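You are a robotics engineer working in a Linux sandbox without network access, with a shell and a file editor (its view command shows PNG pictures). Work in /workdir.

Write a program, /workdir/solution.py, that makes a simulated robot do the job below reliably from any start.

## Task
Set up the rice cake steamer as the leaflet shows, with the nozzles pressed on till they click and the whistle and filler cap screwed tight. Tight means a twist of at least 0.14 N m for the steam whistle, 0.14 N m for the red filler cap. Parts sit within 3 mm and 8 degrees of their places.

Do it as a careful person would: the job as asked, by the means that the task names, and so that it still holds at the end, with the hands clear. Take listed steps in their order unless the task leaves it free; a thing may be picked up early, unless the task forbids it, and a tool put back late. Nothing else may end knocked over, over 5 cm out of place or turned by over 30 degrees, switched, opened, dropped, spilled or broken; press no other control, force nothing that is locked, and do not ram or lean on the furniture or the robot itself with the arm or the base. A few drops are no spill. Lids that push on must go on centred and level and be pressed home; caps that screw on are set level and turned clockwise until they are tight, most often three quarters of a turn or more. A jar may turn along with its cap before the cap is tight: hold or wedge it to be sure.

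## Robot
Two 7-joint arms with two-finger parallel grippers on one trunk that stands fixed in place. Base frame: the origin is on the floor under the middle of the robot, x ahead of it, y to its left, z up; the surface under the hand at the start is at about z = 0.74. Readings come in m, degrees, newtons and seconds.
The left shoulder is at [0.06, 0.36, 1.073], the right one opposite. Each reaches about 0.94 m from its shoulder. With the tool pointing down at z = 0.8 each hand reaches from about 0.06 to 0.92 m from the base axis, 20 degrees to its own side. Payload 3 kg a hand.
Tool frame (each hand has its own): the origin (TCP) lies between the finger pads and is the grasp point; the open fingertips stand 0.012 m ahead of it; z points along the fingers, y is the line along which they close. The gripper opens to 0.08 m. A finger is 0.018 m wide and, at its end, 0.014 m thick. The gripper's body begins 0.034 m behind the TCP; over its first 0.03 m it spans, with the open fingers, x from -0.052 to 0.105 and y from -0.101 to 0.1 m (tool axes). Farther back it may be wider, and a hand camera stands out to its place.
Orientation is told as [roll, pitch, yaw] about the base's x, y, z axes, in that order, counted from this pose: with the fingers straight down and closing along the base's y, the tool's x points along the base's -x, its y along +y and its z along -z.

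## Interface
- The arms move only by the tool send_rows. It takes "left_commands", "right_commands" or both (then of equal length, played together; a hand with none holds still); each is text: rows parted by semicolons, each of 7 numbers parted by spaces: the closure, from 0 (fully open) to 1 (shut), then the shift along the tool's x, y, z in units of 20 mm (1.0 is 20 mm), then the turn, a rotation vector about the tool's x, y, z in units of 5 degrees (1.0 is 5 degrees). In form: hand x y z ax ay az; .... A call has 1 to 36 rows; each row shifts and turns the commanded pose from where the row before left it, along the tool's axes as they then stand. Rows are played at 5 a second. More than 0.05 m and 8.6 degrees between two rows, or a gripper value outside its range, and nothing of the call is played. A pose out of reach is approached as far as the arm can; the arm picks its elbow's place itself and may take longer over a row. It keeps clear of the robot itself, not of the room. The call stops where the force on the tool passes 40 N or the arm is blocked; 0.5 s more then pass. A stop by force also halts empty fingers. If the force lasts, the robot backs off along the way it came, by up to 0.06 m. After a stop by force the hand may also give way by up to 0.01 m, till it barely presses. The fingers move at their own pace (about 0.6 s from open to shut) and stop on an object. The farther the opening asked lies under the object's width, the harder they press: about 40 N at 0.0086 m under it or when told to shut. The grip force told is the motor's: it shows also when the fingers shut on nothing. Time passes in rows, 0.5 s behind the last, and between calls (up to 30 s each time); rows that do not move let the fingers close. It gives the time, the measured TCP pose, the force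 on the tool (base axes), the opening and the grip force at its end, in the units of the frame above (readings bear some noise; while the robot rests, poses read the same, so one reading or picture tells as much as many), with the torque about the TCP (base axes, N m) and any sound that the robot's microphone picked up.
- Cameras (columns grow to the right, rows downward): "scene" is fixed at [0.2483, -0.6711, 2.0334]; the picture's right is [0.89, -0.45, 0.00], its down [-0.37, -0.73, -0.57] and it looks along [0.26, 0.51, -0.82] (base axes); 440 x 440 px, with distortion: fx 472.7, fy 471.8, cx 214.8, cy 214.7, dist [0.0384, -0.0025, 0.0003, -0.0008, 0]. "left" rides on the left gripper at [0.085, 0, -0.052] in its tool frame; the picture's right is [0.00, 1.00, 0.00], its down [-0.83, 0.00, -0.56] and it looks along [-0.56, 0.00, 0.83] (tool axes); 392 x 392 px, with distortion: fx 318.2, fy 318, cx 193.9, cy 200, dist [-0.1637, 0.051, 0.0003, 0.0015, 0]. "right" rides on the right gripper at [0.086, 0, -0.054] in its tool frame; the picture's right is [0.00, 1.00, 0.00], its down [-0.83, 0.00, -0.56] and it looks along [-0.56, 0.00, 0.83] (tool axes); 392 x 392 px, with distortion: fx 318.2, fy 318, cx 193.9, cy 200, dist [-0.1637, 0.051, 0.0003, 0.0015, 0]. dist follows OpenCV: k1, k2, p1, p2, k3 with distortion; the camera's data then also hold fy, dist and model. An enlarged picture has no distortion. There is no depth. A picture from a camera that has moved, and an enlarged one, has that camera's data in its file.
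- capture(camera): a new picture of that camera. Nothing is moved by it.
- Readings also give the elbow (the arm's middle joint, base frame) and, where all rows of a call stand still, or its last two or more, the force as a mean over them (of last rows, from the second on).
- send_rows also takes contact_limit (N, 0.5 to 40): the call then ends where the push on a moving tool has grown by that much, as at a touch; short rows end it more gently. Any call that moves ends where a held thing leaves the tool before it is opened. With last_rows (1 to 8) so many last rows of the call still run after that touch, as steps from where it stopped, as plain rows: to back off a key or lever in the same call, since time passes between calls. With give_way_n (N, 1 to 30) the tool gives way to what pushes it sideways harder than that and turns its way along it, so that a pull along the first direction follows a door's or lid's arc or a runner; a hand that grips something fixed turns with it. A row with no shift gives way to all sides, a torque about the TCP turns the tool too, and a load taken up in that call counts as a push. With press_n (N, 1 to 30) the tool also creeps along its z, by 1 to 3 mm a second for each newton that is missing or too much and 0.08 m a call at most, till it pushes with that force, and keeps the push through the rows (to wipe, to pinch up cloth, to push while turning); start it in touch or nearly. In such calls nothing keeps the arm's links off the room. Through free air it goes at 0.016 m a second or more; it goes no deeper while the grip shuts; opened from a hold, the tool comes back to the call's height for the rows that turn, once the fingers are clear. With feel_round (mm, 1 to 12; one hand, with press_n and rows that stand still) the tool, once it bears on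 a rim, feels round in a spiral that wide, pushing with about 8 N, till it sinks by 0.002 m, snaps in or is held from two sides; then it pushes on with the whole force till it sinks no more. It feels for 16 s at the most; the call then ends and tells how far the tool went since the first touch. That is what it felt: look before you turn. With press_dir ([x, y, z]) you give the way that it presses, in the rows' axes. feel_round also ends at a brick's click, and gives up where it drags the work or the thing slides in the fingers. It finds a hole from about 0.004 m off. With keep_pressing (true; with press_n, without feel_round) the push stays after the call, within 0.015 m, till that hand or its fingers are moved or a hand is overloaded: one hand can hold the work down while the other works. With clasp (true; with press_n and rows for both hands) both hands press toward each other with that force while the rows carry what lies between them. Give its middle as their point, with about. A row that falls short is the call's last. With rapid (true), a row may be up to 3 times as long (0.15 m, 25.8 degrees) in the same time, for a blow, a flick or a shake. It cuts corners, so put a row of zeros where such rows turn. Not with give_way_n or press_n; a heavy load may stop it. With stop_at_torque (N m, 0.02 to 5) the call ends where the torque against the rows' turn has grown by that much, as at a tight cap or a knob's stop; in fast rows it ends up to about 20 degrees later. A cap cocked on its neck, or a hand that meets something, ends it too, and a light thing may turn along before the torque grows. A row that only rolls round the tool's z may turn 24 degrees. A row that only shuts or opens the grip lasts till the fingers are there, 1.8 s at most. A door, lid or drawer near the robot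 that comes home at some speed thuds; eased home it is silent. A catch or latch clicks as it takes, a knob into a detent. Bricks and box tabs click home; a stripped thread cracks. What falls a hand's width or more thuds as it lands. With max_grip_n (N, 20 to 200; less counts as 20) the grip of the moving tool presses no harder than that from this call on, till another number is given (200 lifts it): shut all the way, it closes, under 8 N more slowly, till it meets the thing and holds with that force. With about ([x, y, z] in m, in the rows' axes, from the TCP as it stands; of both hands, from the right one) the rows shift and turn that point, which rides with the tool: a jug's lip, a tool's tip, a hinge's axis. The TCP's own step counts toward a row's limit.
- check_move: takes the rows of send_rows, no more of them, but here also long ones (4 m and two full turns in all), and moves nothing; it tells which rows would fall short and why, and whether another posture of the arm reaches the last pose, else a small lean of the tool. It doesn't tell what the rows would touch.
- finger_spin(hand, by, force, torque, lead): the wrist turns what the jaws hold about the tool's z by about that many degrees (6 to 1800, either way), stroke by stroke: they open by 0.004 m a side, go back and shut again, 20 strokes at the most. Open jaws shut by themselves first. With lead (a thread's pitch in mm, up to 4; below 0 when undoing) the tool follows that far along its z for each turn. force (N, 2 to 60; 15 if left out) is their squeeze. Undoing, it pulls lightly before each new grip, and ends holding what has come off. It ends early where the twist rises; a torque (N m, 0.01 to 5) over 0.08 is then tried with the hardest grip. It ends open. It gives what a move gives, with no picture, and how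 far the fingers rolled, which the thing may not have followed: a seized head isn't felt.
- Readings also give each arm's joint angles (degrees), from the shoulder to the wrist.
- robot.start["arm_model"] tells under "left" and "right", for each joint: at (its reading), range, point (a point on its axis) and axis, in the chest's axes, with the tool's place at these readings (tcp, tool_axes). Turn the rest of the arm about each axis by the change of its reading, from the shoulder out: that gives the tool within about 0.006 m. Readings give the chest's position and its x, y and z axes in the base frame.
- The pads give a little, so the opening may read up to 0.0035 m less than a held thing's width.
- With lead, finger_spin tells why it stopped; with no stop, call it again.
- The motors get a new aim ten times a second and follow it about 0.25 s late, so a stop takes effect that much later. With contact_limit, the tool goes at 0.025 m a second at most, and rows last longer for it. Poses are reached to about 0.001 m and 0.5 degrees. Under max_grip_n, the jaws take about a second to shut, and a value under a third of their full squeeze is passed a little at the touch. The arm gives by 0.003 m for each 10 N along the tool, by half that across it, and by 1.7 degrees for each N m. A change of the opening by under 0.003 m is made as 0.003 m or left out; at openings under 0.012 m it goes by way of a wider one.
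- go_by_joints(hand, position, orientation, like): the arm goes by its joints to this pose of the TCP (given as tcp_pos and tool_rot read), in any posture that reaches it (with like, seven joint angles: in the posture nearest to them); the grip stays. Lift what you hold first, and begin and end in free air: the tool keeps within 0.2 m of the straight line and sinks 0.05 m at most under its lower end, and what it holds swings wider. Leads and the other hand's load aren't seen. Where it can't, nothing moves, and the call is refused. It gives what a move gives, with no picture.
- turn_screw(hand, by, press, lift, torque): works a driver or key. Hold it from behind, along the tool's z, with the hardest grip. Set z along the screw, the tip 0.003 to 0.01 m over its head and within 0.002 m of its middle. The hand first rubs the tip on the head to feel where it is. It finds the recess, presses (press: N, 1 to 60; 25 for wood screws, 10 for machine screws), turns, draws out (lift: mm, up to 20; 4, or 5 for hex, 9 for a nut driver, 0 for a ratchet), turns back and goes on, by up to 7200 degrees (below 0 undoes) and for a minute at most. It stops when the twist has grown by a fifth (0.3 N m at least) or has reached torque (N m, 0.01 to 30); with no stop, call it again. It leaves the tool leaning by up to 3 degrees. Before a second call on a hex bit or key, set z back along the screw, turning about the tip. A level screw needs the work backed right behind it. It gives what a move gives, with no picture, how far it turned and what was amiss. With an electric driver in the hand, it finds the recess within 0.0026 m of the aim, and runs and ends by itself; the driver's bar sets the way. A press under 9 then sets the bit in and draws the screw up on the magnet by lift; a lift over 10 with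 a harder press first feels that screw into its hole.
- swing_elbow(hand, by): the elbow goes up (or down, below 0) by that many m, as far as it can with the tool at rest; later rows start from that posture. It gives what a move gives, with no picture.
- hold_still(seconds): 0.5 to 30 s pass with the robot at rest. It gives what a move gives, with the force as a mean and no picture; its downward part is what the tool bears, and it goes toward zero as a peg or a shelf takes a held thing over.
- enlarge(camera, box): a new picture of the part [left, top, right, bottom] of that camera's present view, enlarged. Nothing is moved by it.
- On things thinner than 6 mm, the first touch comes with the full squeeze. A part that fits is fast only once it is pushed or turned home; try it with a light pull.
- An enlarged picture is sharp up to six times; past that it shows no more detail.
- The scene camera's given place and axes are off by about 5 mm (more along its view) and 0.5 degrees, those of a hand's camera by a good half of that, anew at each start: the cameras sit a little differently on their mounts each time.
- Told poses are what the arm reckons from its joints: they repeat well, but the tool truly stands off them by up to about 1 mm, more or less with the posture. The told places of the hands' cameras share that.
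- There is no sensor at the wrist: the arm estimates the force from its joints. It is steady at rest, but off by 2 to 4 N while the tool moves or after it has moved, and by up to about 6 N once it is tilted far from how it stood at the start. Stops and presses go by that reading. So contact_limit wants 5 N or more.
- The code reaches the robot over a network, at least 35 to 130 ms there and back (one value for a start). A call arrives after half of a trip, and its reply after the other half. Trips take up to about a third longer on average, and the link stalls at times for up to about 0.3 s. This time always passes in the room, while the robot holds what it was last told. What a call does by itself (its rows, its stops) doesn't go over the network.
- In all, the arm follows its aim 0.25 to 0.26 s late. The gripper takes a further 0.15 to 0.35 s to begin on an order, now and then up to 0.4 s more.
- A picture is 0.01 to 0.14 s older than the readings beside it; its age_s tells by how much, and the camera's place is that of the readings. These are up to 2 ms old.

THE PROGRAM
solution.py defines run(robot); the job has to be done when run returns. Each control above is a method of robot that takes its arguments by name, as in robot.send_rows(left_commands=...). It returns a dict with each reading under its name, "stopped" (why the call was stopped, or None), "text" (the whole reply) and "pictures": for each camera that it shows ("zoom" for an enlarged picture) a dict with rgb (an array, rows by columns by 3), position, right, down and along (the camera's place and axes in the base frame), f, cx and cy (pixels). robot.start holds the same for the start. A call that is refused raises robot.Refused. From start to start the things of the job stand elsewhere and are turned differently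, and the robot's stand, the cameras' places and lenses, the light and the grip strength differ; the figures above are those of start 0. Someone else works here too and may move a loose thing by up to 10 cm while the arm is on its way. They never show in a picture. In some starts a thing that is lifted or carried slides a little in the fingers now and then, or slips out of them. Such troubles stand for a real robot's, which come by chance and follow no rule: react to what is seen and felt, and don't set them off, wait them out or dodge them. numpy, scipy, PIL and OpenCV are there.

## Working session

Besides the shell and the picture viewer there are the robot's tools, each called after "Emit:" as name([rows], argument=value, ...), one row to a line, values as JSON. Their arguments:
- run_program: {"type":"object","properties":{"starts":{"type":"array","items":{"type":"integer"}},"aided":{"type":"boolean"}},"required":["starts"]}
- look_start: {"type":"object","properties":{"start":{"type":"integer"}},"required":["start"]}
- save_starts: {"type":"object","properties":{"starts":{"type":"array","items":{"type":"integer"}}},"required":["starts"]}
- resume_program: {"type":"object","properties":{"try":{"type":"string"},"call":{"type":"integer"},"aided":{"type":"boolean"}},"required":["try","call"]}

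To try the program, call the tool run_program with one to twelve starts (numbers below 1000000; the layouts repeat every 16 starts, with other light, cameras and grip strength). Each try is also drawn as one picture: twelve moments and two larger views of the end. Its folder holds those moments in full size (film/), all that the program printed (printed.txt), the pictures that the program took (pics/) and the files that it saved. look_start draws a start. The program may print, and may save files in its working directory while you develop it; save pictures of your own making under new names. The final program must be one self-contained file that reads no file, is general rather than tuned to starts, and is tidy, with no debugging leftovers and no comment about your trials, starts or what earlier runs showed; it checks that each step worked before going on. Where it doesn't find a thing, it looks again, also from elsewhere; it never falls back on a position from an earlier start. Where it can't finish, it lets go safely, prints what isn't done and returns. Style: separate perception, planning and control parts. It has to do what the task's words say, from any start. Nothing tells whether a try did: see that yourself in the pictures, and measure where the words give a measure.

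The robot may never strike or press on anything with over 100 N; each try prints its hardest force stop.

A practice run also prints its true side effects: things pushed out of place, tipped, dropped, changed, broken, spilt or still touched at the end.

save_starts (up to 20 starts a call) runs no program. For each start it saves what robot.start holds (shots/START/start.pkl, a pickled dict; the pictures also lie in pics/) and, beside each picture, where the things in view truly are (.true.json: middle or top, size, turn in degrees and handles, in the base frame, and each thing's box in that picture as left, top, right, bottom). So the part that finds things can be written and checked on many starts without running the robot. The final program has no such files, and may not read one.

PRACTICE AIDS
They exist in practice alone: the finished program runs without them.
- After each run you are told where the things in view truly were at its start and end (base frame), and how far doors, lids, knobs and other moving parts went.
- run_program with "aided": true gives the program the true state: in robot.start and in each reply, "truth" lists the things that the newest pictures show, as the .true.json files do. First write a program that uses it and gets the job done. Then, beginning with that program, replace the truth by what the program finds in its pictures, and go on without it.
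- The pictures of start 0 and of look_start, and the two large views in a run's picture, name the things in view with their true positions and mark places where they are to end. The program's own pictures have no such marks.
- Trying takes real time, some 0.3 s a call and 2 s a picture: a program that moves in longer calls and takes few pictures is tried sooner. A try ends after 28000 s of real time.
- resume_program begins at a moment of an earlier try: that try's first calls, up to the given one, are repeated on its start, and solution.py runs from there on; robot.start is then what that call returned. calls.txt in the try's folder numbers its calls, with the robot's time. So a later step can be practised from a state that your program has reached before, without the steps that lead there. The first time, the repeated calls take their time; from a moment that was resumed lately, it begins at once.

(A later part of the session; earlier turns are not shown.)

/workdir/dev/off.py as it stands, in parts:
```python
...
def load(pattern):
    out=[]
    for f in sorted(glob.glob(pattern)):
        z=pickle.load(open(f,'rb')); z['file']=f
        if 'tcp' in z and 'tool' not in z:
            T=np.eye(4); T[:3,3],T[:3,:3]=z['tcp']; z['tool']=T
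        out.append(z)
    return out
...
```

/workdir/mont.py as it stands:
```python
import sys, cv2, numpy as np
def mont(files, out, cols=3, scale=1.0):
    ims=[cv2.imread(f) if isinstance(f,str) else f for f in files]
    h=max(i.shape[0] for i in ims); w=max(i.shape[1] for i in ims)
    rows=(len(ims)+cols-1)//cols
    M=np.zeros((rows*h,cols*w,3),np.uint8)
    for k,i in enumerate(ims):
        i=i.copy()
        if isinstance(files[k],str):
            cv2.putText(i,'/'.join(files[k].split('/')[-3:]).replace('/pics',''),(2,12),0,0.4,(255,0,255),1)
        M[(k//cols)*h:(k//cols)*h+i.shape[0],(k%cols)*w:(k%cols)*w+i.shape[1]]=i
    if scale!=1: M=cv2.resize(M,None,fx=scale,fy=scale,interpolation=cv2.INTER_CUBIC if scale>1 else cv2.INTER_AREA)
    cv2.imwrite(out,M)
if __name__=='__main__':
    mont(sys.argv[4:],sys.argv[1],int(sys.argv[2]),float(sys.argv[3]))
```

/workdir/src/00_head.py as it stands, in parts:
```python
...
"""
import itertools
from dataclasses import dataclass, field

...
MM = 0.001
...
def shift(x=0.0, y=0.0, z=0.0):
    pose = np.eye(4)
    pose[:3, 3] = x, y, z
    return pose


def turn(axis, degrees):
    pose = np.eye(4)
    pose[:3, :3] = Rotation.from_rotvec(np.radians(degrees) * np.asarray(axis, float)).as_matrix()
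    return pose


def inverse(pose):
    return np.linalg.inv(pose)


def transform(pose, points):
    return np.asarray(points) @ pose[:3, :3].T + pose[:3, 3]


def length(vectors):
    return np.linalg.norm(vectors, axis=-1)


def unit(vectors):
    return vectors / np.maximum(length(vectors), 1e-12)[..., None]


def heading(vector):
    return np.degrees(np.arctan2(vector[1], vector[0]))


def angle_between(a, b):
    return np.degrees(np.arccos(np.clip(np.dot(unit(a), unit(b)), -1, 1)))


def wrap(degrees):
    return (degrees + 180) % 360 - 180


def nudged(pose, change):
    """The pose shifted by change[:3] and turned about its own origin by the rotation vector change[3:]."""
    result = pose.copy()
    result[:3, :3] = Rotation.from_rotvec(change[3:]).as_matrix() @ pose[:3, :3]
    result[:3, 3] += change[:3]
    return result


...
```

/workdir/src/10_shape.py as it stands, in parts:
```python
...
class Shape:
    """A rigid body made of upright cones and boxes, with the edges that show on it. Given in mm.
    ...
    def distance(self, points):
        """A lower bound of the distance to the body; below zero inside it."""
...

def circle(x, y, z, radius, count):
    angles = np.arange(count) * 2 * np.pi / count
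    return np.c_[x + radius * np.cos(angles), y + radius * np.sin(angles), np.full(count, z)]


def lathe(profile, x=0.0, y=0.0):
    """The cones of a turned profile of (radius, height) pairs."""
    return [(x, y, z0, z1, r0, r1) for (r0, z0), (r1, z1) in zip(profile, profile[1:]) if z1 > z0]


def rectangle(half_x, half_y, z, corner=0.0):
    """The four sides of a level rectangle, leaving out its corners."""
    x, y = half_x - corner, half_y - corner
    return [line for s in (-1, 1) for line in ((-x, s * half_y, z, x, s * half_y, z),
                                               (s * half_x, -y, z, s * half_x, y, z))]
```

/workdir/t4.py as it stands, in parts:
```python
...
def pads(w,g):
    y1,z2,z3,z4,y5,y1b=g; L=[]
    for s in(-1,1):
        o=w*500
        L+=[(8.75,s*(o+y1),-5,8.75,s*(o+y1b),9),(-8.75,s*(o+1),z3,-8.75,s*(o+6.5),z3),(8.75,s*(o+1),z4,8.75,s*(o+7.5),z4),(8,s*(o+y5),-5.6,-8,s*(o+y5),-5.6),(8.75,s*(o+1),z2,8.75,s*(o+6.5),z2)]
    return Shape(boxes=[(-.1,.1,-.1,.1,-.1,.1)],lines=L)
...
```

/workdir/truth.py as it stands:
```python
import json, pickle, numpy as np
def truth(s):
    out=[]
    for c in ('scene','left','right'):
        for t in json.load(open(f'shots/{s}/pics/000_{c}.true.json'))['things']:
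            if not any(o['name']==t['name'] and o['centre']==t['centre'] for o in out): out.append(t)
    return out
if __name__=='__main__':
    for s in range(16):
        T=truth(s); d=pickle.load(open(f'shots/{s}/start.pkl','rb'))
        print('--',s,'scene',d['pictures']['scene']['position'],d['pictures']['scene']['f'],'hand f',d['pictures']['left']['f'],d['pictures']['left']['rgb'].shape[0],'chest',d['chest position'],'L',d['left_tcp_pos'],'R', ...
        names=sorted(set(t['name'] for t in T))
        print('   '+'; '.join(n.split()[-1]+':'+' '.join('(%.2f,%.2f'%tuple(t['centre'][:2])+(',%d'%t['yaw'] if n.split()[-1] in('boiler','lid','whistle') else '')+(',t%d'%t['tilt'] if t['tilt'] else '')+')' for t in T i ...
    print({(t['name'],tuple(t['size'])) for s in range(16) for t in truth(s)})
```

View /workdir/tmp/a.png

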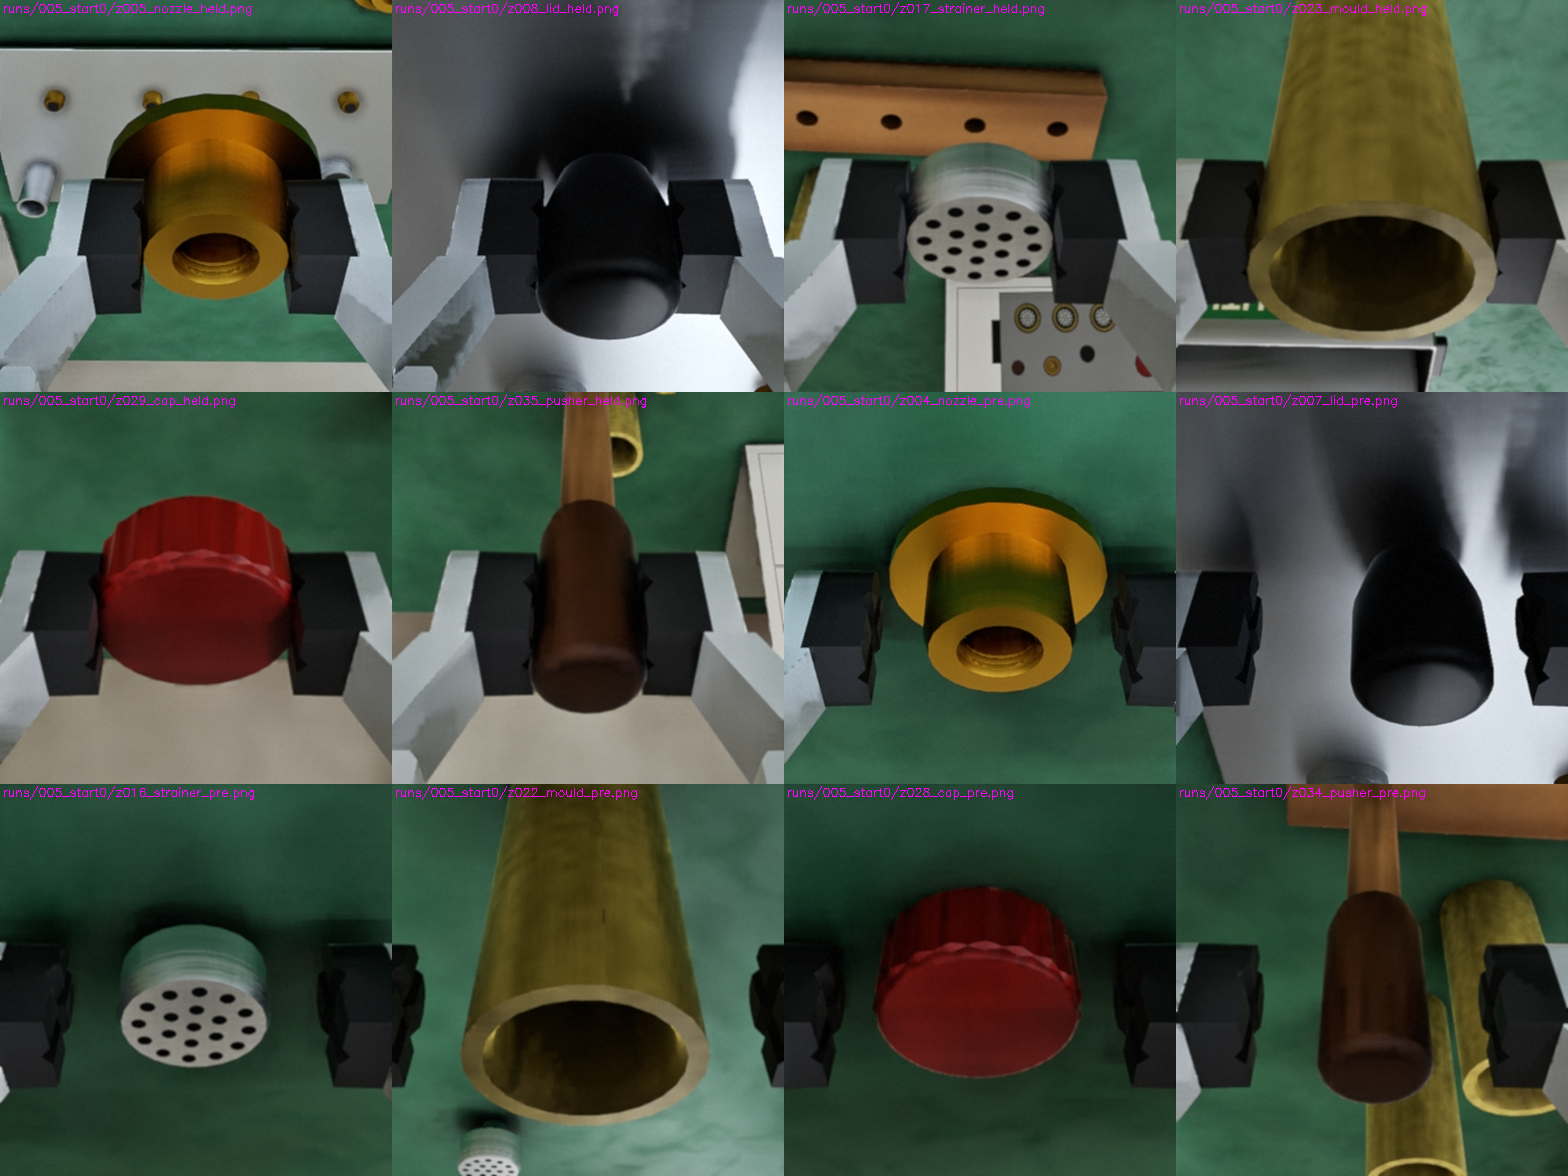

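```bash
cd /workdir; cat > src/12_kinds.py <<'EOF'
@dataclass(eq=False)
class Kind:
    """A sort of thing. Its frame has z up along its axis and the origin under its foot. Given in mm."""
    name: str
    shape: Shape
    count: int = 1
    face: tuple = ()            # big things: (x, half length, half width, z) of what shows from above
    hues: tuple = ()            # parts: the range of their hue (degrees in Lab), none if grey
    rests: tuple = (0,)         # the tilts in which it can lie on a level surface
    grips: tuple = ()           # (height, width) of the places where the pads can hold it
    grip_axis: tuple = (0, 0)
    seats: tuple = ()           # (x, y, z) of its places, on the lid or (the lid's own) on the boiler
    sinks: float = 0            # how far it goes down from meeting its place to being home
    fixing: str = 'set'         # 'set', 'press' or 'screw'


@dataclass(eq=False)
class Thing:
    kind: Kind
    pose: np.ndarray

    @property
    def body(self):
        return self.kind.shape, self.pose

    @property
    def middle(self):
        return transform(self.pose, self.kind.shape.middle)


def resting(shape, tilt):
    """The pose in which the body, tilted about y, lies on the plane z = 0 with its middle over the origin."""
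    pose = turn(Y, tilt)
    return shift(*-transform(pose, shape.middle)[:2], -transform(pose, shape.corners)[:, 2].min()) @ pose


def lid_shape():
    stubs = [(x, STUB_Y) for x in STUB_XS]
    posts = [(stub, [(5.8, 0), (5.8, 6.8), (4.3, 8.7)]) for stub in stubs]
    posts += [(KNOB, [(9, 0), (11.7, 12), (11.7, 22), (9.5, 25)]),
              (NECK, [(11.55, 0), (11.55, 10), (10.3, 11.5)]),
              (TUBE, [(9.65, 0), (9.65, 30.1)]),
              (STUD, [(3.5, 0), (3.5, 8.5), (2.5, 10)])]
    rings = [(stub, z, r) for stub in stubs for z, r in ((0, 5.6), (8.7, 3.8))]
    rings += [(NECK, 0, 11.55), (NECK, 11.5, 9.8), (TUBE, 0, 9.65), (TUBE, 30.1, 9.65), (TUBE, 30.1, 7.45),
              (KNOB, 23.5, 11)]
    return Shape(cones=[cone for at, profile in posts for cone in lathe([(r, PLATE + z) for r, z in profile], *at)],
                 boxes=[(-134, 134, -69, 69, SKIRT, PLATE), (-128, 128, -63, 63, 0, SKIRT)],
                 rings=[(*at, PLATE + z, r) for at, z, r in rings],
                 lines=rectangle(134, 69, PLATE, 2))


def leaflet_shape():
    """A folded card: its face rises from the front edge at x = 0, and a prop stands behind it."""
    slope = np.tan(np.radians(60))
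    steps = [(x, x + 15, -210, 210, 5 + (x - 3) * slope, 5 + (x + 15) * slope) for x in range(0, 165, 15)]
    sides = [(0, y, 5, 165, y, 5 + 165 * slope) for y in (-210, 210)]
    return Shape(boxes=[*steps, (165, 215, -210, 210, 0, 290)], lines=[(0, -210, 5, 0, 210, 5), *sides])


def turned_part(profile, rings):
    return Shape(lathe(profile), rings=[(0, 0, z, r) for r, z in rings])


TABLE_Z = 0.74
SKIRT, PLATE = 8, 10.3
STUB_XS, STUB_Y = (-90, -30, 30, 90), -32
KNOB, NECK, STUD, TUBE = (0, 18), (-90, 33), (55, 33), (108, 36)
RACK_HOLES = (-100, -50, 0, 50, 100)

BOILER = Kind('boiler', face=(0, 132, 67, 85), shape=Shape(
    boxes=[(-132, 132, -67, 67, 0, 85), (-148, 148, -30, 30, 55, 75)],
    lines=rectangle(132, 67, 85, 6) + rectangle(129, 64, 85, 6)))
RACK = Kind('rack', face=(0, 125, 28, 23.5), shape=Shape(
    boxes=[(-125, 125, -28, 28, 0, 23.5)], lines=rectangle(125, 28, 23.5, 2),
    rings=[(x, 0, 23.5, 5.9) for x in RACK_HOLES]))
LEAFLET = Kind('leaflet', leaflet_shape(), face=(60, 60, 215, 8))
LID = Kind('lid', lid_shape(), face=(0, 134, 69, PLATE),
           grips=((25, 23.4),), grip_axis=KNOB, seats=((0, 0, 85 - SKIRT),), sinks=SKIRT)
CAP = Kind('filler cap',
           turned_part([(16.5, 0), (17.1, 1), (17.1, 13), (16.2, 14.2)], [(16.2, 14.2), (16.5, 0), (12.3, 0)]),
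           hues=(10, 45), rests=(0, 90, 180), grips=((7, 33),),
           seats=((*NECK, PLATE),), sinks=11.5, fixing='screw')
WHISTLE = Kind('whistle',
               turned_part([(12.4, 0), (12.4, 12.1), (7.35, 12.1), (7.35, 56.1), (4, 60)],
                           [(12.3, 0), (12.3, 12.1), (4, 60), (7.35, 56.1), (4.3, 0)]),
               hues=(60, 105), rests=(0, 96.5), grips=((38, 14.7),),
               seats=((*STUD, PLATE),), sinks=10, fixing='screw')
NOZZLE = Kind('nozzle',
              turned_part([(21, 0), (21, 3.5), (13.5, 3.5), (13.5, 15.5), (12.4, 18.5)],
                          [(21, 0), (21, 3.5), (12.4, 18.5), (7.4, 18.5), (7.4, 0)]),
              count=4, hues=(60, 105), rests=(0, 120, 180), grips=((13.8, 27), (2, 42)),
              seats=tuple((x, STUB_Y, PLATE) for x in STUB_XS), sinks=8.7, fixing='press')
STRAINER = Kind('strainer',
                turned_part([(4.6, 0), (5.7, 1.5), (5.7, 7), (12.8, 7), (12.8, 14), (11.8, 17)],
                            [(11.8, 17), (12.8, 7), (4.6, 0)]),
                count=4, rests=(0, 41, 90, 180), grips=((15, 25.6),),
                seats=tuple((x, STUB_Y, PLATE + 11.5) for x in STUB_XS), sinks=7)
MOULD = Kind('mould', turned_part([(19, 0), (19, 72)], [(19, 72), (15.45, 72), (19, 0), (16, 0)]),
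             count=4, hues=(85, 125), rests=(0, 90), grips=((61, 38),),
             seats=tuple((x, STUB_Y, PLATE + 3.5) for x in STUB_XS), sinks=25)
PUSHER = Kind('pusher',
              turned_part([(4, 0), (5.45, 2), (5.45, 86), (7.5, 86), (8.9, 89), (8.9, 116), (7.5, 118)],
                          [(8.6, 116.7), (8.35, 87.8)]),
              hues=(30, 90), rests=(0, 88), grips=((104, 17.8),), seats=((*TUBE, PLATE),), sinks=30)
BIG_THINGS = (BOILER, LID, RACK, LEAFLET)
PARTS = (CAP, WHISTLE, NOZZLE, STRAINER, MOULD, PUSHER)

FULL_OPENING = 0.08
PAD_MIDDLE = 3.5 * MM
FINGERS_DOWN = turn(Y, 180)
NOMINAL_MOUNT = shift(0.0862, 0, -0.0543) @ turn(Y, -34.23) @ turn(Z, 90)


def finger_boxes(opening):
    half = opening / 2 / MM
    return [(-x, x, *sorted((side * (half + y0), side * (half + y1))), z0, z1) for side in (-1, 1)
            for x, y0, y1, z0, z1 in ((9, 0, 14.5, -6, 12.3), (10, 7, 21, -14, -5), (11, 10, 27, -40, -13))]


def finger_shape(opening):
    """The fingers in the tool's frame, with the edges of their pads."""
    half = opening / 2 / MM
    edges = [(8.75, 9.4, -5, 8.75, 9.4, 9), (-8.75, 1, -5.18, -8.75, 6.5, -5.18), (8.75, 1, 9.89, 8.75, 7.5, 9.89),
             (8, 8, -5.6, -8, 8, -5.6), (8.75, 1, -5.1, 8.75, 6.5, -5.1)]
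    return Shape(boxes=[(-0.1, 0.1) * 3], lines=[(x0, side * (half + y0), z0, x1, side * (half + y1), z1)
                                                 for side in (-1, 1) for x0, y0, z0, x1, y1, z1 in edges])


GRIPPER_BODY = Shape(boxes=[(-24, 24, -107, 107, -100, -31), (-55, -20, -20, 20, -84, -44),
                            (72, 112, -16, 16, -86, -46), (20, 95, -16, 16, -108, -68)],
                     cones=lathe([(50, -265), (50, -155), (85, -155), (85, -115), (45, -115), (45, -100)]))
EOF
sed -i 's/^def finger_shape/def pad_edges/; s/"""The fingers in the tool.s frame, with the edges of their pads."""/"""The edges of the finger pads in the tool'"'"'s frame."""/' src/12_kinds.py
python3 - <<'EOF'
import re
s=open('/workdir/src/10_shape.py').read()
s=s.replace('''

def circle(x''','''
    def surface(self, spacing):
        """Points that cover the boxes and the cones' mantles."""
        def steps(low, high):
            return np.linspace(low, high, 2 + int((high - low) / spacing))

        points = [circle(x, y, z, np.interp(z, (z0, z1), (r0, r1)), 8 + int(2 * np.pi * r0 / spacing))
                  for x, y, z0, z1, r0, r1 in self.cones for z in steps(z0, z1)]
        for box in self.boxes:
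            grid = np.array(list(itertools.product(*(steps(*span) for span in box))))
            points.append(grid[np.isclose(grid[:, :, None], box).any((1, 2))])
        return np.vstack(points)


def circle(x''',1)
open('/workdir/src/10_shape.py','w').write(s)
EOF
cat > src/40_reach.py <<'EOF'
# ======================================================================================================
# Planning
# ======================================================================================================

class Chain:
    """The kinematics of one arm."""
    EASY_POSTURE = np.array([0, 20, 0, 115, 0, 45, 0.0])

    def __init__(self, start, side):
        model = start['arm_model'][side]
        chest, tool = shift(*start['chest position']), shift(*model['tcp'])
        chest[:3, :3], tool[:3, :3] = np.transpose(start['chest axes']), np.transpose(model['tool_axes'])
        self.tool = chest @ tool
        self.points = transform(chest, model['point'])
        self.axes = unit(np.array(model['axis']) @ chest[:3, :3].T)
        self.zero = np.array(model['at'])
        self.low, self.high = np.transpose(model['range'])
        self.shoulder = self.points[0]
        self.sense = -np.sign(self.axes[0, 2])

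    def forward(self, angles):
        """For rows of joint angles: the tool's poses, and the joints' places and axes."""
        frames = np.tile(np.eye(4), (len(angles), 1, 1))
        step, points, axes = frames.copy(), [], []
        for point, axis, angle in zip(self.points, self.axes, np.radians(angles - self.zero).T):
            points.append(frames[:, :3, :3] @ point + frames[:, :3, 3])
            axes.append(frames[:, :3, :3] @ axis)
            step[:, :3, :3] = Rotation.from_rotvec(angle[:, None] * axis).as_matrix()
            step[:, :3, 3] = point - step[:, :3, :3] @ point
            frames = frames @ step
        return frames @ self.tool, np.stack(points, 1), np.stack(axes, 1)

    def lean_and_yaw(self, pose):
        """The tool's lean from straight down (a rotation vector), and its yaw within the wrist's travel."""
        lean = unit(np.cross(-Z, pose[:3, 2])) * np.radians(angle_between(-Z, pose[:3, 2]))
        yaw = heading(-Rotation.from_rotvec(-lean).apply(pose[:3, 0]))
        middle = heading(pose[:3, 3] - self.shoulder) + self.sense * (self.low[6] + self.high[6]) / 2
        return lean, middle + wrap(yaw - middle)

    def postures(self, poses):
        """For each pose: the joint angles that reach it with the elbow up (nan if none do), and the joints' places."""
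        easy = np.tile(self.EASY_POSTURE, (len(poses), 1))
        for row, pose in zip(easy, poses):
            bearing = heading(pose[:3, 3] - self.shoulder)
            row[[0, 6]] = self.sense * np.array([-bearing, self.lean_and_yaw(pose)[1] - bearing])
        angles = easy.copy()
        for _ in range(18):
            tools, points, axes = self.forward(angles)
            spin = Rotation.from_matrix(poses[:, :3, :3] @ tools[:, :3, :3].transpose(0, 2, 1)).as_rotvec()
            error = np.c_[poses[:, :3, 3] - tools[:, :3, 3], 0.3 * spin]
            slopes = np.concatenate([np.cross(axes, tools[:, None, :3, 3] - points), 0.3 * axes], 2)
            normal = slopes.transpose(0, 2, 1) @ slopes + (1e-4 + 0.02 * length(error))[:, None, None] * np.eye(6)
            step = np.degrees(slopes @ np.linalg.solve(normal, error[..., None]))[..., 0]
            angles += step / np.maximum(1, np.abs(step).max(1, keepdims=True) / 25)
        angles[length(error) > 0.5 * MM] = np.nan
        return angles, points

    def between(self, start, end, step=0.045, turn_step=8.0):
        """Poses along a straight line, turning the way round that the wrist can follow."""
        (lean0, yaw0), (lean1, yaw1) = self.lean_and_yaw(start), self.lean_and_yaw(end)
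        turned = abs(yaw1 - yaw0) + np.degrees(length(lean1 - lean0))
        count = 1 + int(max(length(end[:3, 3] - start[:3, 3]) / step, turned / turn_step))
        return [nudged(turn(Z, yaw0 + s * (yaw1 - yaw0)) @ FINGERS_DOWN,
                       np.r_[start[:3, 3] + s * (end[:3, 3] - start[:3, 3]), lean0 + s * (lean1 - lean0)])
                for s in np.arange(1, count + 1) / count]


class Relief:
    """The heights of all that stands on the table. What lies over them can be reached from straight above."""
    CORNER, CELLS = np.array([-0.1, -1.0]), (1400, 2100)
    MARGINS = (1, 2, 4, 7, 12)      # mm of room to the side, as the cells are 1 mm wide

    def __init__(self, table, things):
        heights = np.full(self.CELLS, 1000, np.int16)
        cv2.fillConvexPoly(heights, self.polygon(table), 0)
        cv2.polylines(heights, [self.polygon(table)], True, 0, 260)
        heights[:int((table[:, 0].min() - self.CORNER[0]) / MM)] = 0
        hulls = [transform(thing.pose, hull) for thing in things for hull in thing.kind.shape.hulls]
        for hull in sorted(hulls, key=lambda hull: hull[:, 2].max()):
            cv2.fillConvexPoly(heights, self.polygon(hull), round((hull[:, 2].max() - TABLE_Z) / MM))
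        self.table = table
        self.layers = [cv2.dilate(heights, disc(margin)) for margin in self.MARGINS]

    def polygon(self, points):
        return cv2.convexHull(np.int32(np.rint((points[:, :2] - self.CORNER) / MM))[:, ::-1].copy())

    def height_over(self, points, layer=-1):
        cells = np.clip(np.rint((points[..., :2] - self.CORNER) / MM).astype(int), 0, np.subtract(self.CELLS, 1))
        return points[..., 2] - TABLE_Z - MM * self.layers[layer][cells[..., 0], cells[..., 1]]

    def room(self, points):
        """How many mm the points could go to any side without meeting something."""
        for layer in reversed(range(len(self.MARGINS))):
            points = points[self.height_over(points, layer) < 0]
            if not len(points):
                return self.MARGINS[layer]
        return 0

    def free_spots(self, chains, count=5):
        """The roomiest places on the table that both arms reach with ease."""
        room = cv2.distanceTransform(np.uint8(self.layers[0][::10, ::10] == 0), cv2.DIST_L2, 5) * 10 * MM
        places = self.CORNER + np.stack(np.indices(room.shape), -1) * 10 * MM
        worth = np.minimum(room, 0.13) + 0.1 * places[..., 0]
        for chain in chains:
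            worth[np.abs(length(places - chain.shoulder[:2]) - 0.53) > 0.2] = 0
        worth[(places[..., 0] < self.table[:, 0].min() + 0.1) | (room < 0.04)] = 0
        spots = []
        while len(spots) < count and worth.max() > 0:
            spots.append(places.reshape(-1, 2)[worth.argmax()])
            worth[length(places - spots[-1]) < 0.08] = 0
        return spots


@functools.lru_cache(maxsize=32)
def hand_points(opening):
    return np.vstack([Shape(boxes=finger_boxes(opening)).surface(3 * MM), GRIPPER_BODY.surface(9 * MM)])


def pose_costs(chain, relief, poses, opening):
    """How awkward it is for the arm to bring the hand down to each of the poses; inf where it can't."""
    ball = 0.06 * unit(np.array([p for p in itertools.product((-1, 0, 1), repeat=3) if any(p)], float))
    costs = np.full(len(poses), np.inf)
    for i, (pose, angles, joints) in enumerate(zip(poses, *chain.postures(np.array(poses)))):
        elbow, wrist = joints[3], joints[4]
        spare = min(np.min(angles - chain.low), np.min(chain.high - angles), angles[3] - 25)
        if not spare > 12 or wrist[0] < 0.18:
            continue
        forearm = np.vstack([wrist + share * (elbow - wrist) + ball for share in (0, 0.2, 0.4)])
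        room = relief.room(np.vstack([transform(pose, hand_points(opening)), forearm]))
        if room:
            costs[i] = 12 / room + 25 / spare + angle_between(pose[:3, 2], -Z) / 12
    return costs


def route(chain, relief, start, end, points, step=0.045):
    """Tool poses up from the start, across and down to the end, with the tool's points clear of all below."""
    def raised(pose, z):
        return shift(z=max(z - pose[2, 3], 0)) @ pose

    across = [start, *chain.between(start, end, 0.015, 6)]
    height = max(pose[2, 3] - relief.height_over(transform(pose, points)).min() for pose in across) + 0.025
    stops = [start, raised(start, height), raised(end, height), end]
    return [pose for a, b in zip(stops, stops[1:]) if not np.allclose(a, b) for pose in chain.between(a, b, step)]
EOF
cat > src/42_plan.py <<'EOF'
@dataclass
class Grasp:
    tool: np.ndarray
    hold: np.ndarray    # the thing's pose in the tool's frame
    width: float

    @property
    def opening(self):
        return self.width + 9 * MM


@dataclass
class Transfer:
    side: str
    grasp: Grasp
    goals: list         # the thing's poses that would do, for the choice once the true hold is known
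    cost: float


SPINS = range(0, 360, 15)
LEANS = (0, -8, 8, -16, 16, -26, 26, -38, 38, 46, 54)


def tilt_of(pose):
    return angle_between(pose[:3, 2], Z)


def grasps(thing, leans=LEANS):
    """The ways to take the thing: the fingers close along a level line across its axis and lean about that line."""
    kind, pose = thing.kind, thing.pose
    level = np.cross(Z, pose[:3, 2])
    if length(level) < 0.1:
        spins = SPINS
    else:
        first = heading(level @ pose[:3, :3]) - 90
        spins = (first, first + 180)
    floor = transform(pose, kind.shape.corners)[:, 2].min()
    for (height, width), lean in itertools.product(kind.grips, leans):
        hand = hand_points(width * MM + 2 * MM)
        fits = None
        for spin in spins:
            spun = pose @ shift(*np.multiply(kind.grip_axis, MM)) @ turn(Z, spin)
            tool = shift(*transform(spun, Z * height * MM))
            up = unit(Z - spun[:3, 1] * spun[2, 1])
            tool[:3, :3] = np.c_[np.cross(spun[:3, 1], up), spun[:3, 1], up]
            tool = tool @ FINGERS_DOWN @ turn(Y, lean) @ shift(z=-PAD_MIDDLE)
            tips = transform(tool, [(x, 0, 12.3 * MM) for x in (-9 * MM, 9 * MM)])
            tool = shift(z=max(floor + 2.5 * MM - tips[:, 2].min(), 0)) @ tool
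            if fits is None or spins is not SPINS or kind is LID:
                fits = kind.shape.distance(transform(inverse(pose) @ tool, hand)).min() > 0.5 * MM
            if fits:
                yield Grasp(tool, inverse(tool) @ (pose if kind is LID else spun), width * MM)


def best_put(chain, relief, hold, goals, opening):
    """The cost and the thing's pose of the easiest of the goals."""
    costs = pose_costs(chain, relief, [goal @ inverse(hold) for goal in goals], opening)
    return costs.min(), goals[costs.argmin()]


def plan_transfer(chains, relief, options, goals):
    """The easiest way to take a thing by one of the grasps and bring it to one of the goals, or None."""
    best = Transfer('', None, goals, np.inf)
    for (side, chain), opening in itertools.product(chains.items(), {grasp.opening for grasp in options}):
        alike = [grasp for grasp in options if grasp.opening == opening]
        costs = pose_costs(chain, relief, [grasp.tool for grasp in alike], opening)
        holds = []
        for i in np.argsort(costs):
            if costs[i] + 1 >= best.cost:
                break
            if not any(np.allclose(alike[i].hold, hold, atol=0.002) for hold in holds):
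                holds.append(alike[i].hold)
                cost = costs[i] + best_put(chain, relief, alike[i].hold, goals, opening)[0]
                if cost < best.cost:
                    best = Transfer(side, alike[i], goals, cost)
    return best if best.grasp else None


def seat_goals(kind, seat):
    return [seat @ turn(Z, spin) for spin in ((0, 180) if kind is LID else SPINS)]


def plan_mounting(chains, relief, thing, seat):
    """A transfer straight to the seat. What is screwed on must stand upright and be held along its axis."""
    if thing.kind.fixing == 'screw' and tilt_of(thing.pose) > 10:
        return None
    options = list(grasps(thing, (0,) if thing.kind.fixing == 'screw' else LEANS))
    return plan_transfer(chains, relief, options, seat_goals(thing.kind, seat))


def table_goals(chains, relief, kind, tilts):
    return [shift(*spot, TABLE_Z) @ turn(Z, bearing) @ resting(kind.shape, tilt)
            for spot in relief.free_spots(chains.values()) for bearing in SPINS[::2] for tilt in tilts]


def plan_staging(chains, relief, thing):
    """A transfer to a free place on the table, where the thing then stands as nearly upright as can be."""
    options = list(grasps(thing))
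    ways = [(0,), (-10, 10)] + [(-rest, rest) for rest in thing.kind.rests[1:]]
    for tilts in ways:
        goals = table_goals(chains, relief, thing.kind, tilts)
        transfer = goals and plan_transfer(chains, relief, options, goals)
        if transfer:
            return transfer
    return None
EOF
python3 - <<'EOF'
s=open('/workdir/src/00_head.py').read()
s=s.replace("import itertools\nfrom dataclasses import dataclass, field","import functools\nimport itertools\nfrom dataclasses import dataclass")
s+='''

def disc(radius):
    return cv2.getStructuringElement(cv2.MORPH_ELLIPSE, (2 * int(radius) + 1,) * 2)
'''
open('/workdir/src/00_head.py','w').write(s)
EOF
cat > build.py <<'EOF'
"""build.py [dev modules...]: joins src/*.py into solution.py; dev modules are appended for practice runs."""
import glob,sys
text='\n\n'.join(open(f).read() for f in sorted(glob.glob('/workdir/src/*.py')))
open('/workdir/final.py','w').write(text)
for m in sys.argv[1:]: text+='\n\n'+open(f'/workdir/dev/{m}.py').read()
open('/workdir/solution.py','w').write(text); compile(text,'solution.py','exec'); print(len(text.split('\n')),'lines')
EOF
cat > tplan.py <<'EOF'
import sys; sys.path.insert(0,'dev')
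from off import *
from truth import truth
KN={'nozzle':NOZZLE,'pusher':PUSHER,'boiler':BOILER,'lid':LID,'whistle':WHISTLE,'mould':MOULD,'strainer':STRAINER,'cap':CAP}
def things_of(T):
    out=[]
    for t in T:
        k=KN[t['name'].split()[-1]]; 
        out.append(Thing(k,shift(*t['centre'][:2],.744 if k is PUSHER else .74)@turn(Z,t['yaw'])@resting(k.shape,t['tilt'])))
        if k is PUSHER: out.append(Thing(RACK,shift(t['centre'][0],t['centre'][1]+.1,.74)@turn(Z,-90)))
    return out
if __name__=='__main__':
  for s in map(int,sys.argv[1:]):
    st=pickle.load(open(f'shots/{s}/start.pkl','rb')); chains={h:Chain(st,h) for h in('left','right')}
    things=things_of(truth(s)); table=np.array([[.214,-.6],[1.075,-.6],[1.075,.8],[.214,.8]])
    b=[t for t in things if t.kind is BOILER][0]; lid=[t for t in things if t.kind is LID][0]; t0=time.process_time(); out=[]
    for k in (LID,*PARTS):
        for seat,t in zip(k.seats,[t for t in things if t.kind is k]):
            seat=(b if k is LID else lid).pose@shift(*np.multiply(seat,MM))
            for n in range(3):
                r=Relief(table,[o for o in things if o is not t]); p=plan_mounting(chains,r,t,seat); done=bool(p); p=p or plan_staging(chains,r,t)
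                if not p: out.append(k.name[:4]+' NONE'); break
                c,g=best_put(chains[p.side],r,p.grasp.hold,p.goals,p.grasp.opening)
                out.append('%s%s %s l%.0f %.1f+%.1f'%(k.name[:4],'' if done else '>stage t%.0f'%tilt_of(g),p.side[0],180-tilt_of(p.grasp.tool),p.cost-c,c)); t.pose=g if done or tilt_of(g)>15 else shift(*g[:2,3],.74)
                if done: break
            t.pose=seat
    print(s,'%.1fs'%(time.process_time()-t0),' | '.join(out))
EOF
python3 tplan.py 0 1 2 3 4 5 6 7 8 9 10 11 12 13 14 15
```

```text
0 5.2s lid l l0 1.5+1.6 | fill NONE | whis>stage t10 l l26 4.2+6.5 | whis l l0 1.8+1.5 | nozz l l0 1.6+2.0 | nozz l l0 1.8+1.7 | nozz l l0 1.4+2.3 | stra r l0 1.7+6.4 | stra r l0 3.5+6.4 | stra r l0 1.5+6.4 | stra r l0 1.6+1.5 | moul r l0 1.6+1.4 | moul l l0 1.7+1.7 | moul r l0 2.6+1.4 | moul r l0 1.5+1.5 | push r l8 2.1+2.6
1 7.3s lid l l8 2.5+2.1 | whis>stage t96 l l0 1.5+1.5 | whis>stage t10 l l46 5.5+4.8 | whis l l0 1.5+1.5 | nozz l l8 2.5+2.0 | nozz l l0 2.0+1.4 | nozz l l0 1.8+2.1 | nozz l l0 1.6+2.2 | stra r l38 5.4+9.9 | stra l l0 2.3+6.4 | stra l l0 1.5+6.4 | stra r l8 2.3+7.4 | moul l l0 1.8+1.4 | moul l l0 1.6+1.4 | moul l l0 2.1+1.4 | moul r l16 3.6+3.0 | push r l26 3.6+4.0
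2 5.1s lid l l0 1.5+1.5 | whis NONE | nozz r l0 1.5+1.5 | nozz l l0 2.2+1.4 | nozz l l0 1.9+2.2 | nozz l l0 2.3+1.5 | stra r l0 1.9+6.5 | stra NONE | stra l l8 5.0+7.1 | stra l l0 1.4+6.5 | moul l l0 1.6+1.4 | moul r l0 1.4+1.6 | moul l l0 1.8+1.5 | moul r l26 4.0+3.8 | push r l8 2.1+2.5
3 4.9s lid l l0 1.5+1.6 | fill NONE | whis>stage t10 l l26 4.0+6.5 | whis l l0 1.7+1.6 | nozz l l0 1.6+1.8 | nozz l l0 1.8+1.7 | nozz l l0 1.8+2.3 | nozz l l0 1.6+2.2 | stra r l0 1.6+6.4 | stra r l0 1.4+6.5 | stra r l0 1.6+7.1 | moul r l0 1.4+1.4 | moul r l0 1.6+1.5 | moul l l0 1.6+1.5 | moul r l16 2.7+3.5 | push l l16 3.2+2.7
4 4.3s lid l l8 2.5+2.1 | whis NONE | nozz l l8 2.7+2.1 | nozz l l0 1.4+1.4 | nozz l l0 1.5+2.2 | nozz r l0 1.6+1.6 | stra r l0 1.4+6.4 | stra r l8 2.1+7.1 | stra r l0 2.9+6.5 | stra r l0 1.5+6.6 | moul r l0 1.5+1.4 | moul r l0 1.7+1.4 | moul r l0 1.5+1.5 | moul r l0 1.8+1.5 | push r l0 1.4+1.8
5 4.4s lid l l0 1.5+1.5 | whis NONE | nozz l l0 1.5+1.7 | nozz r l0 1.5+1.6 | nozz l l0 1.5+2.2 | nozz l l0 1.7+2.2 | stra r l8 2.2+7.4 | stra r l0 1.4+6.6 | stra l l16 5.2+7.8 | stra r l26 5.1+8.6 | moul r l8 2.2+2.4 | moul l l0 1.6+1.6 | moul r l0 1.4+1.5 | moul r l0 1.4+1.4 | push r l0 1.4+1.6
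6 6.3s lid l l0 1.6+1.5 | whis>stage t96 r l0 1.6+1.5 | whis>stage t10 r l46 5.3+5.1 | whis l l0 1.4+1.5 | nozz l l0 1.7+1.7 | nozz l l0 1.5+1.5 | nozz r l0 1.5+2.2 | nozz l l0 1.5+1.4 | stra r l8 2.2+9.1 | stra r l0 2.4+6.6 | stra r l0 1.7+6.5 | stra r l0 1.5+6.4 | moul l l0 1.5+1.7 | moul r l0 1.6+1.6 | moul r l0 1.6+1.5 | moul r l0 1.7+1.4 | push r l0 1.4+1.4
7 5.2s lid l l0 1.7+1.4 | whis NONE | nozz r l26 3.7+3.7 | nozz l l0 1.6+1.4 | nozz l l0 1.8+2.1 | nozz l l0 1.4+1.4 | stra l l0 2.2+6.5 | stra l l0 1.7+6.4 | stra NONE | stra r l0 1.5+6.4 | moul r l0 1.5+1.6 | moul r l0 1.7+1.4 | moul l l0 1.5+1.4 | moul r l0 1.7+1.4 | push r l0 1.4+1.4
8 4.6s lid l l0 1.5+1.4 | whis NONE | nozz l l8 3.0+2.1 | nozz l l0 1.7+1.5 | nozz r l26 3.8+3.8 | nozz r l0 1.5+2.1 | stra r l16 3.6+7.9 | stra r l16 3.7+7.8 | stra r l0 1.4+6.5 | stra r l0 2.2+6.4 | moul l l0 1.4+1.5 | moul l l0 1.6+1.5 | moul l l0 1.5+1.4 | moul l l0 1.5+1.4 | push r l0 1.4+1.5
9 8.2s lid l l0 1.5+1.5 | whis>stage t96 l l8 4.1+2.1 | whis>stage t96 l l0 1.4+1.4 | whis>stage t96 l l0 1.4+1.4 | nozz l l0 1.6+1.4 | nozz l l8 3.1+2.1 | nozz l l0 2.4+2.4 | nozz l l0 1.8+2.6 | stra r l0 1.5+6.7 | stra r l0 1.5+6.5 | stra r l0 1.6+6.4 | stra r l0 1.4+6.4 | moul r l0 1.8+1.7 | moul r l0 1.9+1.4 | moul l l0 1.5+1.6 | moul r l0 1.6+1.4 | push r l0 1.4+1.5
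10 4.5s lid l l0 1.6+1.4 | whis NONE | nozz l l0 2.6+1.4 | nozz l l0 1.5+1.4 | nozz l l0 1.6+2.1 | nozz r l0 1.4+2.1 | stra l l0 1.5+6.4 | stra r l0 1.5+6.4 | stra r l0 3.5+6.4 | stra r l0 2.3+6.4 | moul r l0 1.6+1.4 | moul l l0 1.5+1.4 | moul r l0 1.6+1.4 | moul l l0 1.4+1.4 | push r l0 1.4+1.4
11 5.1s lid l l0 1.5+1.4 | whis NONE | nozz l l0 1.5+1.5 | nozz l l0 1.6+1.4 | nozz l l8 2.9+2.9 | nozz r l0 1.4+1.9 | stra>stage t0 r l0 1.7+1.4 | stra l l0 2.4+6.4 | stra r l26 3.6+9.1 | stra l l0 1.4+6.4 | stra r l0 1.6+6.8 | moul l l0 1.4+1.4 | moul l l0 1.6+1.4 | moul r l8 2.1+2.9 | moul r l16 3.1+2.8 | push r l0 1.4+1.4
12 5.7s lid l l0 2.1+1.4 | whis>stage t96 r l46 16.6+5.3 | whis>stage t10 l l46 5.3+4.8 | whis l l0 1.5+1.4 | nozz l l0 1.5+1.6 | nozz r l0 1.5+1.5 | nozz l l0 1.8+2.2 | nozz l l0 2.2+1.4 | stra l l0 1.5+6.6 | stra r l26 4.5+8.6 | stra NONE | stra r l0 2.4+6.4 | moul l l0 1.5+1.6 | moul r l0 1.6+1.4 | moul l l0 1.4+1.5 | moul r l0 1.5+1.4 | push r l0 1.4+1.4
13 4.5s lid l l8 2.5+2.1 | whis>stage t10 r l26 4.3+6.6 | whis l l0 1.6+1.4 | nozz l l0 1.5+1.4 | nozz l l0 1.5+1.4 | nozz l l0 1.5+2.2 | nozz l l0 1.7+2.4 | stra r l16 3.2+7.7 | stra r l38 5.4+9.6 | stra r l0 1.8+6.4 | stra r l0 2.3+6.5 | moul r l0 1.6+1.5 | moul r l0 1.5+1.4 | moul r l0 1.6+1.4 | moul r l0 1.6+1.4 | push r l0 1.4+1.7
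14 4.7s lid l l0 1.6+1.5 | whis NONE | nozz l l0 1.5+1.6 | nozz l l0 1.5+1.5 | nozz l l0 1.5+2.1 | nozz l l0 1.8+1.4 | stra r l0 1.5+6.4 | stra r l0 1.4+6.4 | stra r l0 1.4+6.5 | stra r l8 2.4+7.3 | moul l l0 2.2+1.6 | moul r l8 2.9+2.1 | moul l l0 1.5+1.4 | moul r l0 1.6+2.8 | push r l16 2.7+3.9
15 4.5s lid l l0 1.4+1.4 | whis NONE | nozz l l0 1.5+1.4 | nozz l l0 1.5+1.4 | nozz l l0 1.5+2.2 | nozz l l0 1.6+1.6 | stra l l0 2.0+6.4 | stra r l0 1.6+6.5 | stra l l0 1.4+6.5 | stra r l0 1.8+6.4 | moul l l0 2.1+1.4 | moul r l0 1.7+1.5 | moul l l0 1.4+1.5 | moul r l0 1.7+1.4 | push r l0 1.4+1.4
```

```bash
cd /workdir; sed -i 's/grips=((7, 33),)/grips=((7, 34.2),)/' src/12_kinds.py; cat > t8.py <<'EOF'
from tplan import *
s=4
st=pickle.load(open(f'shots/{s}/start.pkl','rb')); chains={h:Chain(st,h) for h in('left','right')}
things=things_of(truth(s)); table=np.array([[.214,-.6],[1.075,-.6],[1.075,.8],[.214,.8]])
t=[t for t in things if t.kind is WHISTLE][0]; r=Relief(table,[o for o in things if o is not t])
G=list(grasps(t)); print(len(G), t.pose)
for h in chains: print(pose_costs(chains[h],r,[g.tool for g in G],G[0].opening))
print(r.free_spots(chains.values()))
print(transform(resting(WHISTLE.shape,96.5),WHISTLE.shape.corners)[:,2].min(),[ (a,transform(resting(WHISTLE.shape,a),[0,0,.022])[2]) for a in (94,95,96,96.5,97,98)])
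print(G[0].tool,G[0].hold)
for z in load('runs/007_start4/z*.pkl'):
    if z['tag'][:3] in('sur','cal'): h=z['hand']; print(h,z['state'][h+'_tool_rot'],z['state'][h+'_joint angles'],np.round(chains[h].postures(z['tool'][None])[0][0]))
EOF
python3 t8.py
```

```text
22 [[ 0.122  0.052 -0.991  0.495]
 [ 0.006 -0.999 -0.052 -0.19 ]
 [-0.993  0.    -0.122  0.754]
 [ 0.     0.     0.     1.   ]]
[   inf    inf    inf    inf    inf    inf    inf    inf    inf    inf    inf    inf    inf    inf    inf    inf    inf    inf 16.428    inf    inf    inf]
[inf inf inf inf inf inf inf inf inf inf inf inf inf inf inf inf inf inf inf inf inf inf]
[array([0.53, 0.17]), array([ 0.4 , -0.21]), array([ 0.39, -0.29]), array([0.61, 0.11]), array([0.33, 0.16])]
0.0 [(94, np.float64(0.011679205133154982)), (95, np.float64(0.011489972403135828)), (96, np.float64(0.011297239716216823)), (96.5, np.float64(0.01119957919408741)), (97, np.float64(0.01145095882467924)), (98, np.float64(0.012024273047988776))]
[[ 0.999  0.052 -0.     0.457]
 [ 0.052 -0.999 -0.    -0.192]
 [-0.     0.    -1.     0.755]
 [ 0.     0.     0.     1.   ]] [[ 0.122  0.    -0.993  0.038]
 [ 0.     1.     0.     0.   ]
 [ 0.993 -0.     0.122  0.001]
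 [ 0.     0.     0.     1.   ]]
left [0.2, 30.0, -0.2] [3.7, -1.4, -20.0, 103.2, -9.2, 106.9, -16.8] [-17.  -1.   0. 103.  -9. 107. -17.]
left [0.1, 29.8, 0.2] [18.2, -0.7, -1.6, 102.6, 8.5, 106.7, 17.1] [ 17.  -1.  -0. 103.   8. 107.  17.]
left [0.0, 15.3, 0.0] [15.8, 23.3, -2.8, 69.8, 4.6, 101.7, 13.4] [ 13.  23.   0.  70.   3. 102.  14.]
left [0.0, 14.9, -0.1] [-5.4, 28.6, -11.7, 62.3, 1.4, 103.9, -16.3] [-13.  28.  -1.  62.  -3. 104. -14.]
left [0.1, 0.1, -14.8] [-0.9, -30.2, -13.6, 147.2, -7.9, 62.5, -23.8] [-16. -29.  -0. 147.  -0.  62. -30.]
left [-0.3, -0.2, -15.2] [4.4, 4.2, -13.3, 140.2, 2.2, 35.7, -25.9] [ -9.   4.   0. 140.   1.  36. -25.]
left [0.0, 0.1, -65.0] [-1.5, 9.5, -10.6, 133.1, 2.7, 37.6, -79.1] [-12.   9.  -0. 133.  -0.  38. -77.]
left [0.1, 0.1, -115.1] [-7.3, 15.6, -3.9, 123.9, 1.6, 40.5, -127.4] [ -11.   16.   -0.  124.   -0.   40. -126.]
left [0.1, -0.1, 35.2] [11.4, 4.8, -14.7, 139.7, 1.8, 35.7, 30.5] [ -3.   5.  -0. 140.  -0.  36.  32.]
left [0.2, 0.3, 85.1] [15.7, 10.7, -16.5, 131.6, 5.3, 38.4, 80.5] [ -1.  10.   0. 132.   0.  38.  84.]
left [0.2, -12.1, -15.3] [9.7, -6.2, -22.0, 155.9, 9.2, 19.3, -36.1] [-13.  -6.   2. 156.  16.  20. -41.]
left [-0.2, 25.0, -14.9] [14.4, 25.4, -19.9, 106.3, 0.1, 73.3, -20.4] [ -2.  24.  -2. 106.  -7.  74. -15.]
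right [-0.1, 29.7, 0.1] [-3.4, -4.3, -4.8, 106.7, -4.7, 107.0, -8.4] [ -8.  -4.   0. 107.  -4. 107.  -9.]
right [-0.1, 30.3, 0.0] [12.3, 4.4, 12.1, 96.6, 11.6, 106.7, 25.2] [ 24.   4.   0.  97.  12. 107.  25.]
right [0.1, 15.0, -0.1] [13.5, 29.7, 10.1, 60.5, 0.9, 104.0, 23.1] [ 19.  29.   1.  61.   5. 104.  21.]
right [0.3, 15.0, 0.0] [-7.2, 24.4, 0.4, 68.1, -1.7, 102.4, -6.8] [ -7.  24.  -0.  68.  -1. 102.  -7.]
right [-0.4, -0.1, 15.0] [2.9, -1.9, 9.4, 120.3, -0.2, 61.5, -2.6] [ 12.  -2.  -0. 120.  -0.  61.  -2.]
right [-0.1, 0.0, 15.0] [5.1, 28.2, 8.4, 104.1, -5.5, 48.1, 1.2] [ 13.  28.  -0. 104.  -0.  48.  -2.]
right [0.1, -0.3, 64.7] [-4.6, 32.7, 16.0, 97.8, -10.7, 50.9, -49.0] [  9.  32.   0.  98.   0.  50. -56.]
right [0.2, 0.2, 115.3] [-9.2, 42.1, 23.3, 83.9, -18.6, 57.9, -96.6] [   9.   40.   -0.   84.   -0.   56. -106.]
right [0.0, -0.1, -35.1] [17.4, 31.1, -1.1, 99.0, 0.7, 49.9, 51.1] [16. 31. -0. 99. -0. 50. 52.]
right [-0.3, 0.0, -85.0] [24.7, 39.4, -9.4, 85.3, 7.3, 56.2, 98.4] [ 17.  39.   0.  85.   0.  56. 102.]
right [0.1, -12.2, 15.3] [5.5, 16.4, 7.0, 126.0, -2.8, 25.6, -0.9] [ 12.  16.   1. 126.   1.  26.  -4.]
right [0.2, 23.0, 14.8] [11.1, 63.4, 5.0, 38.5, -4.6, 101.3, -0.5] [ 13.  63.  -0.  39.  -0. 101.  -2.]
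```

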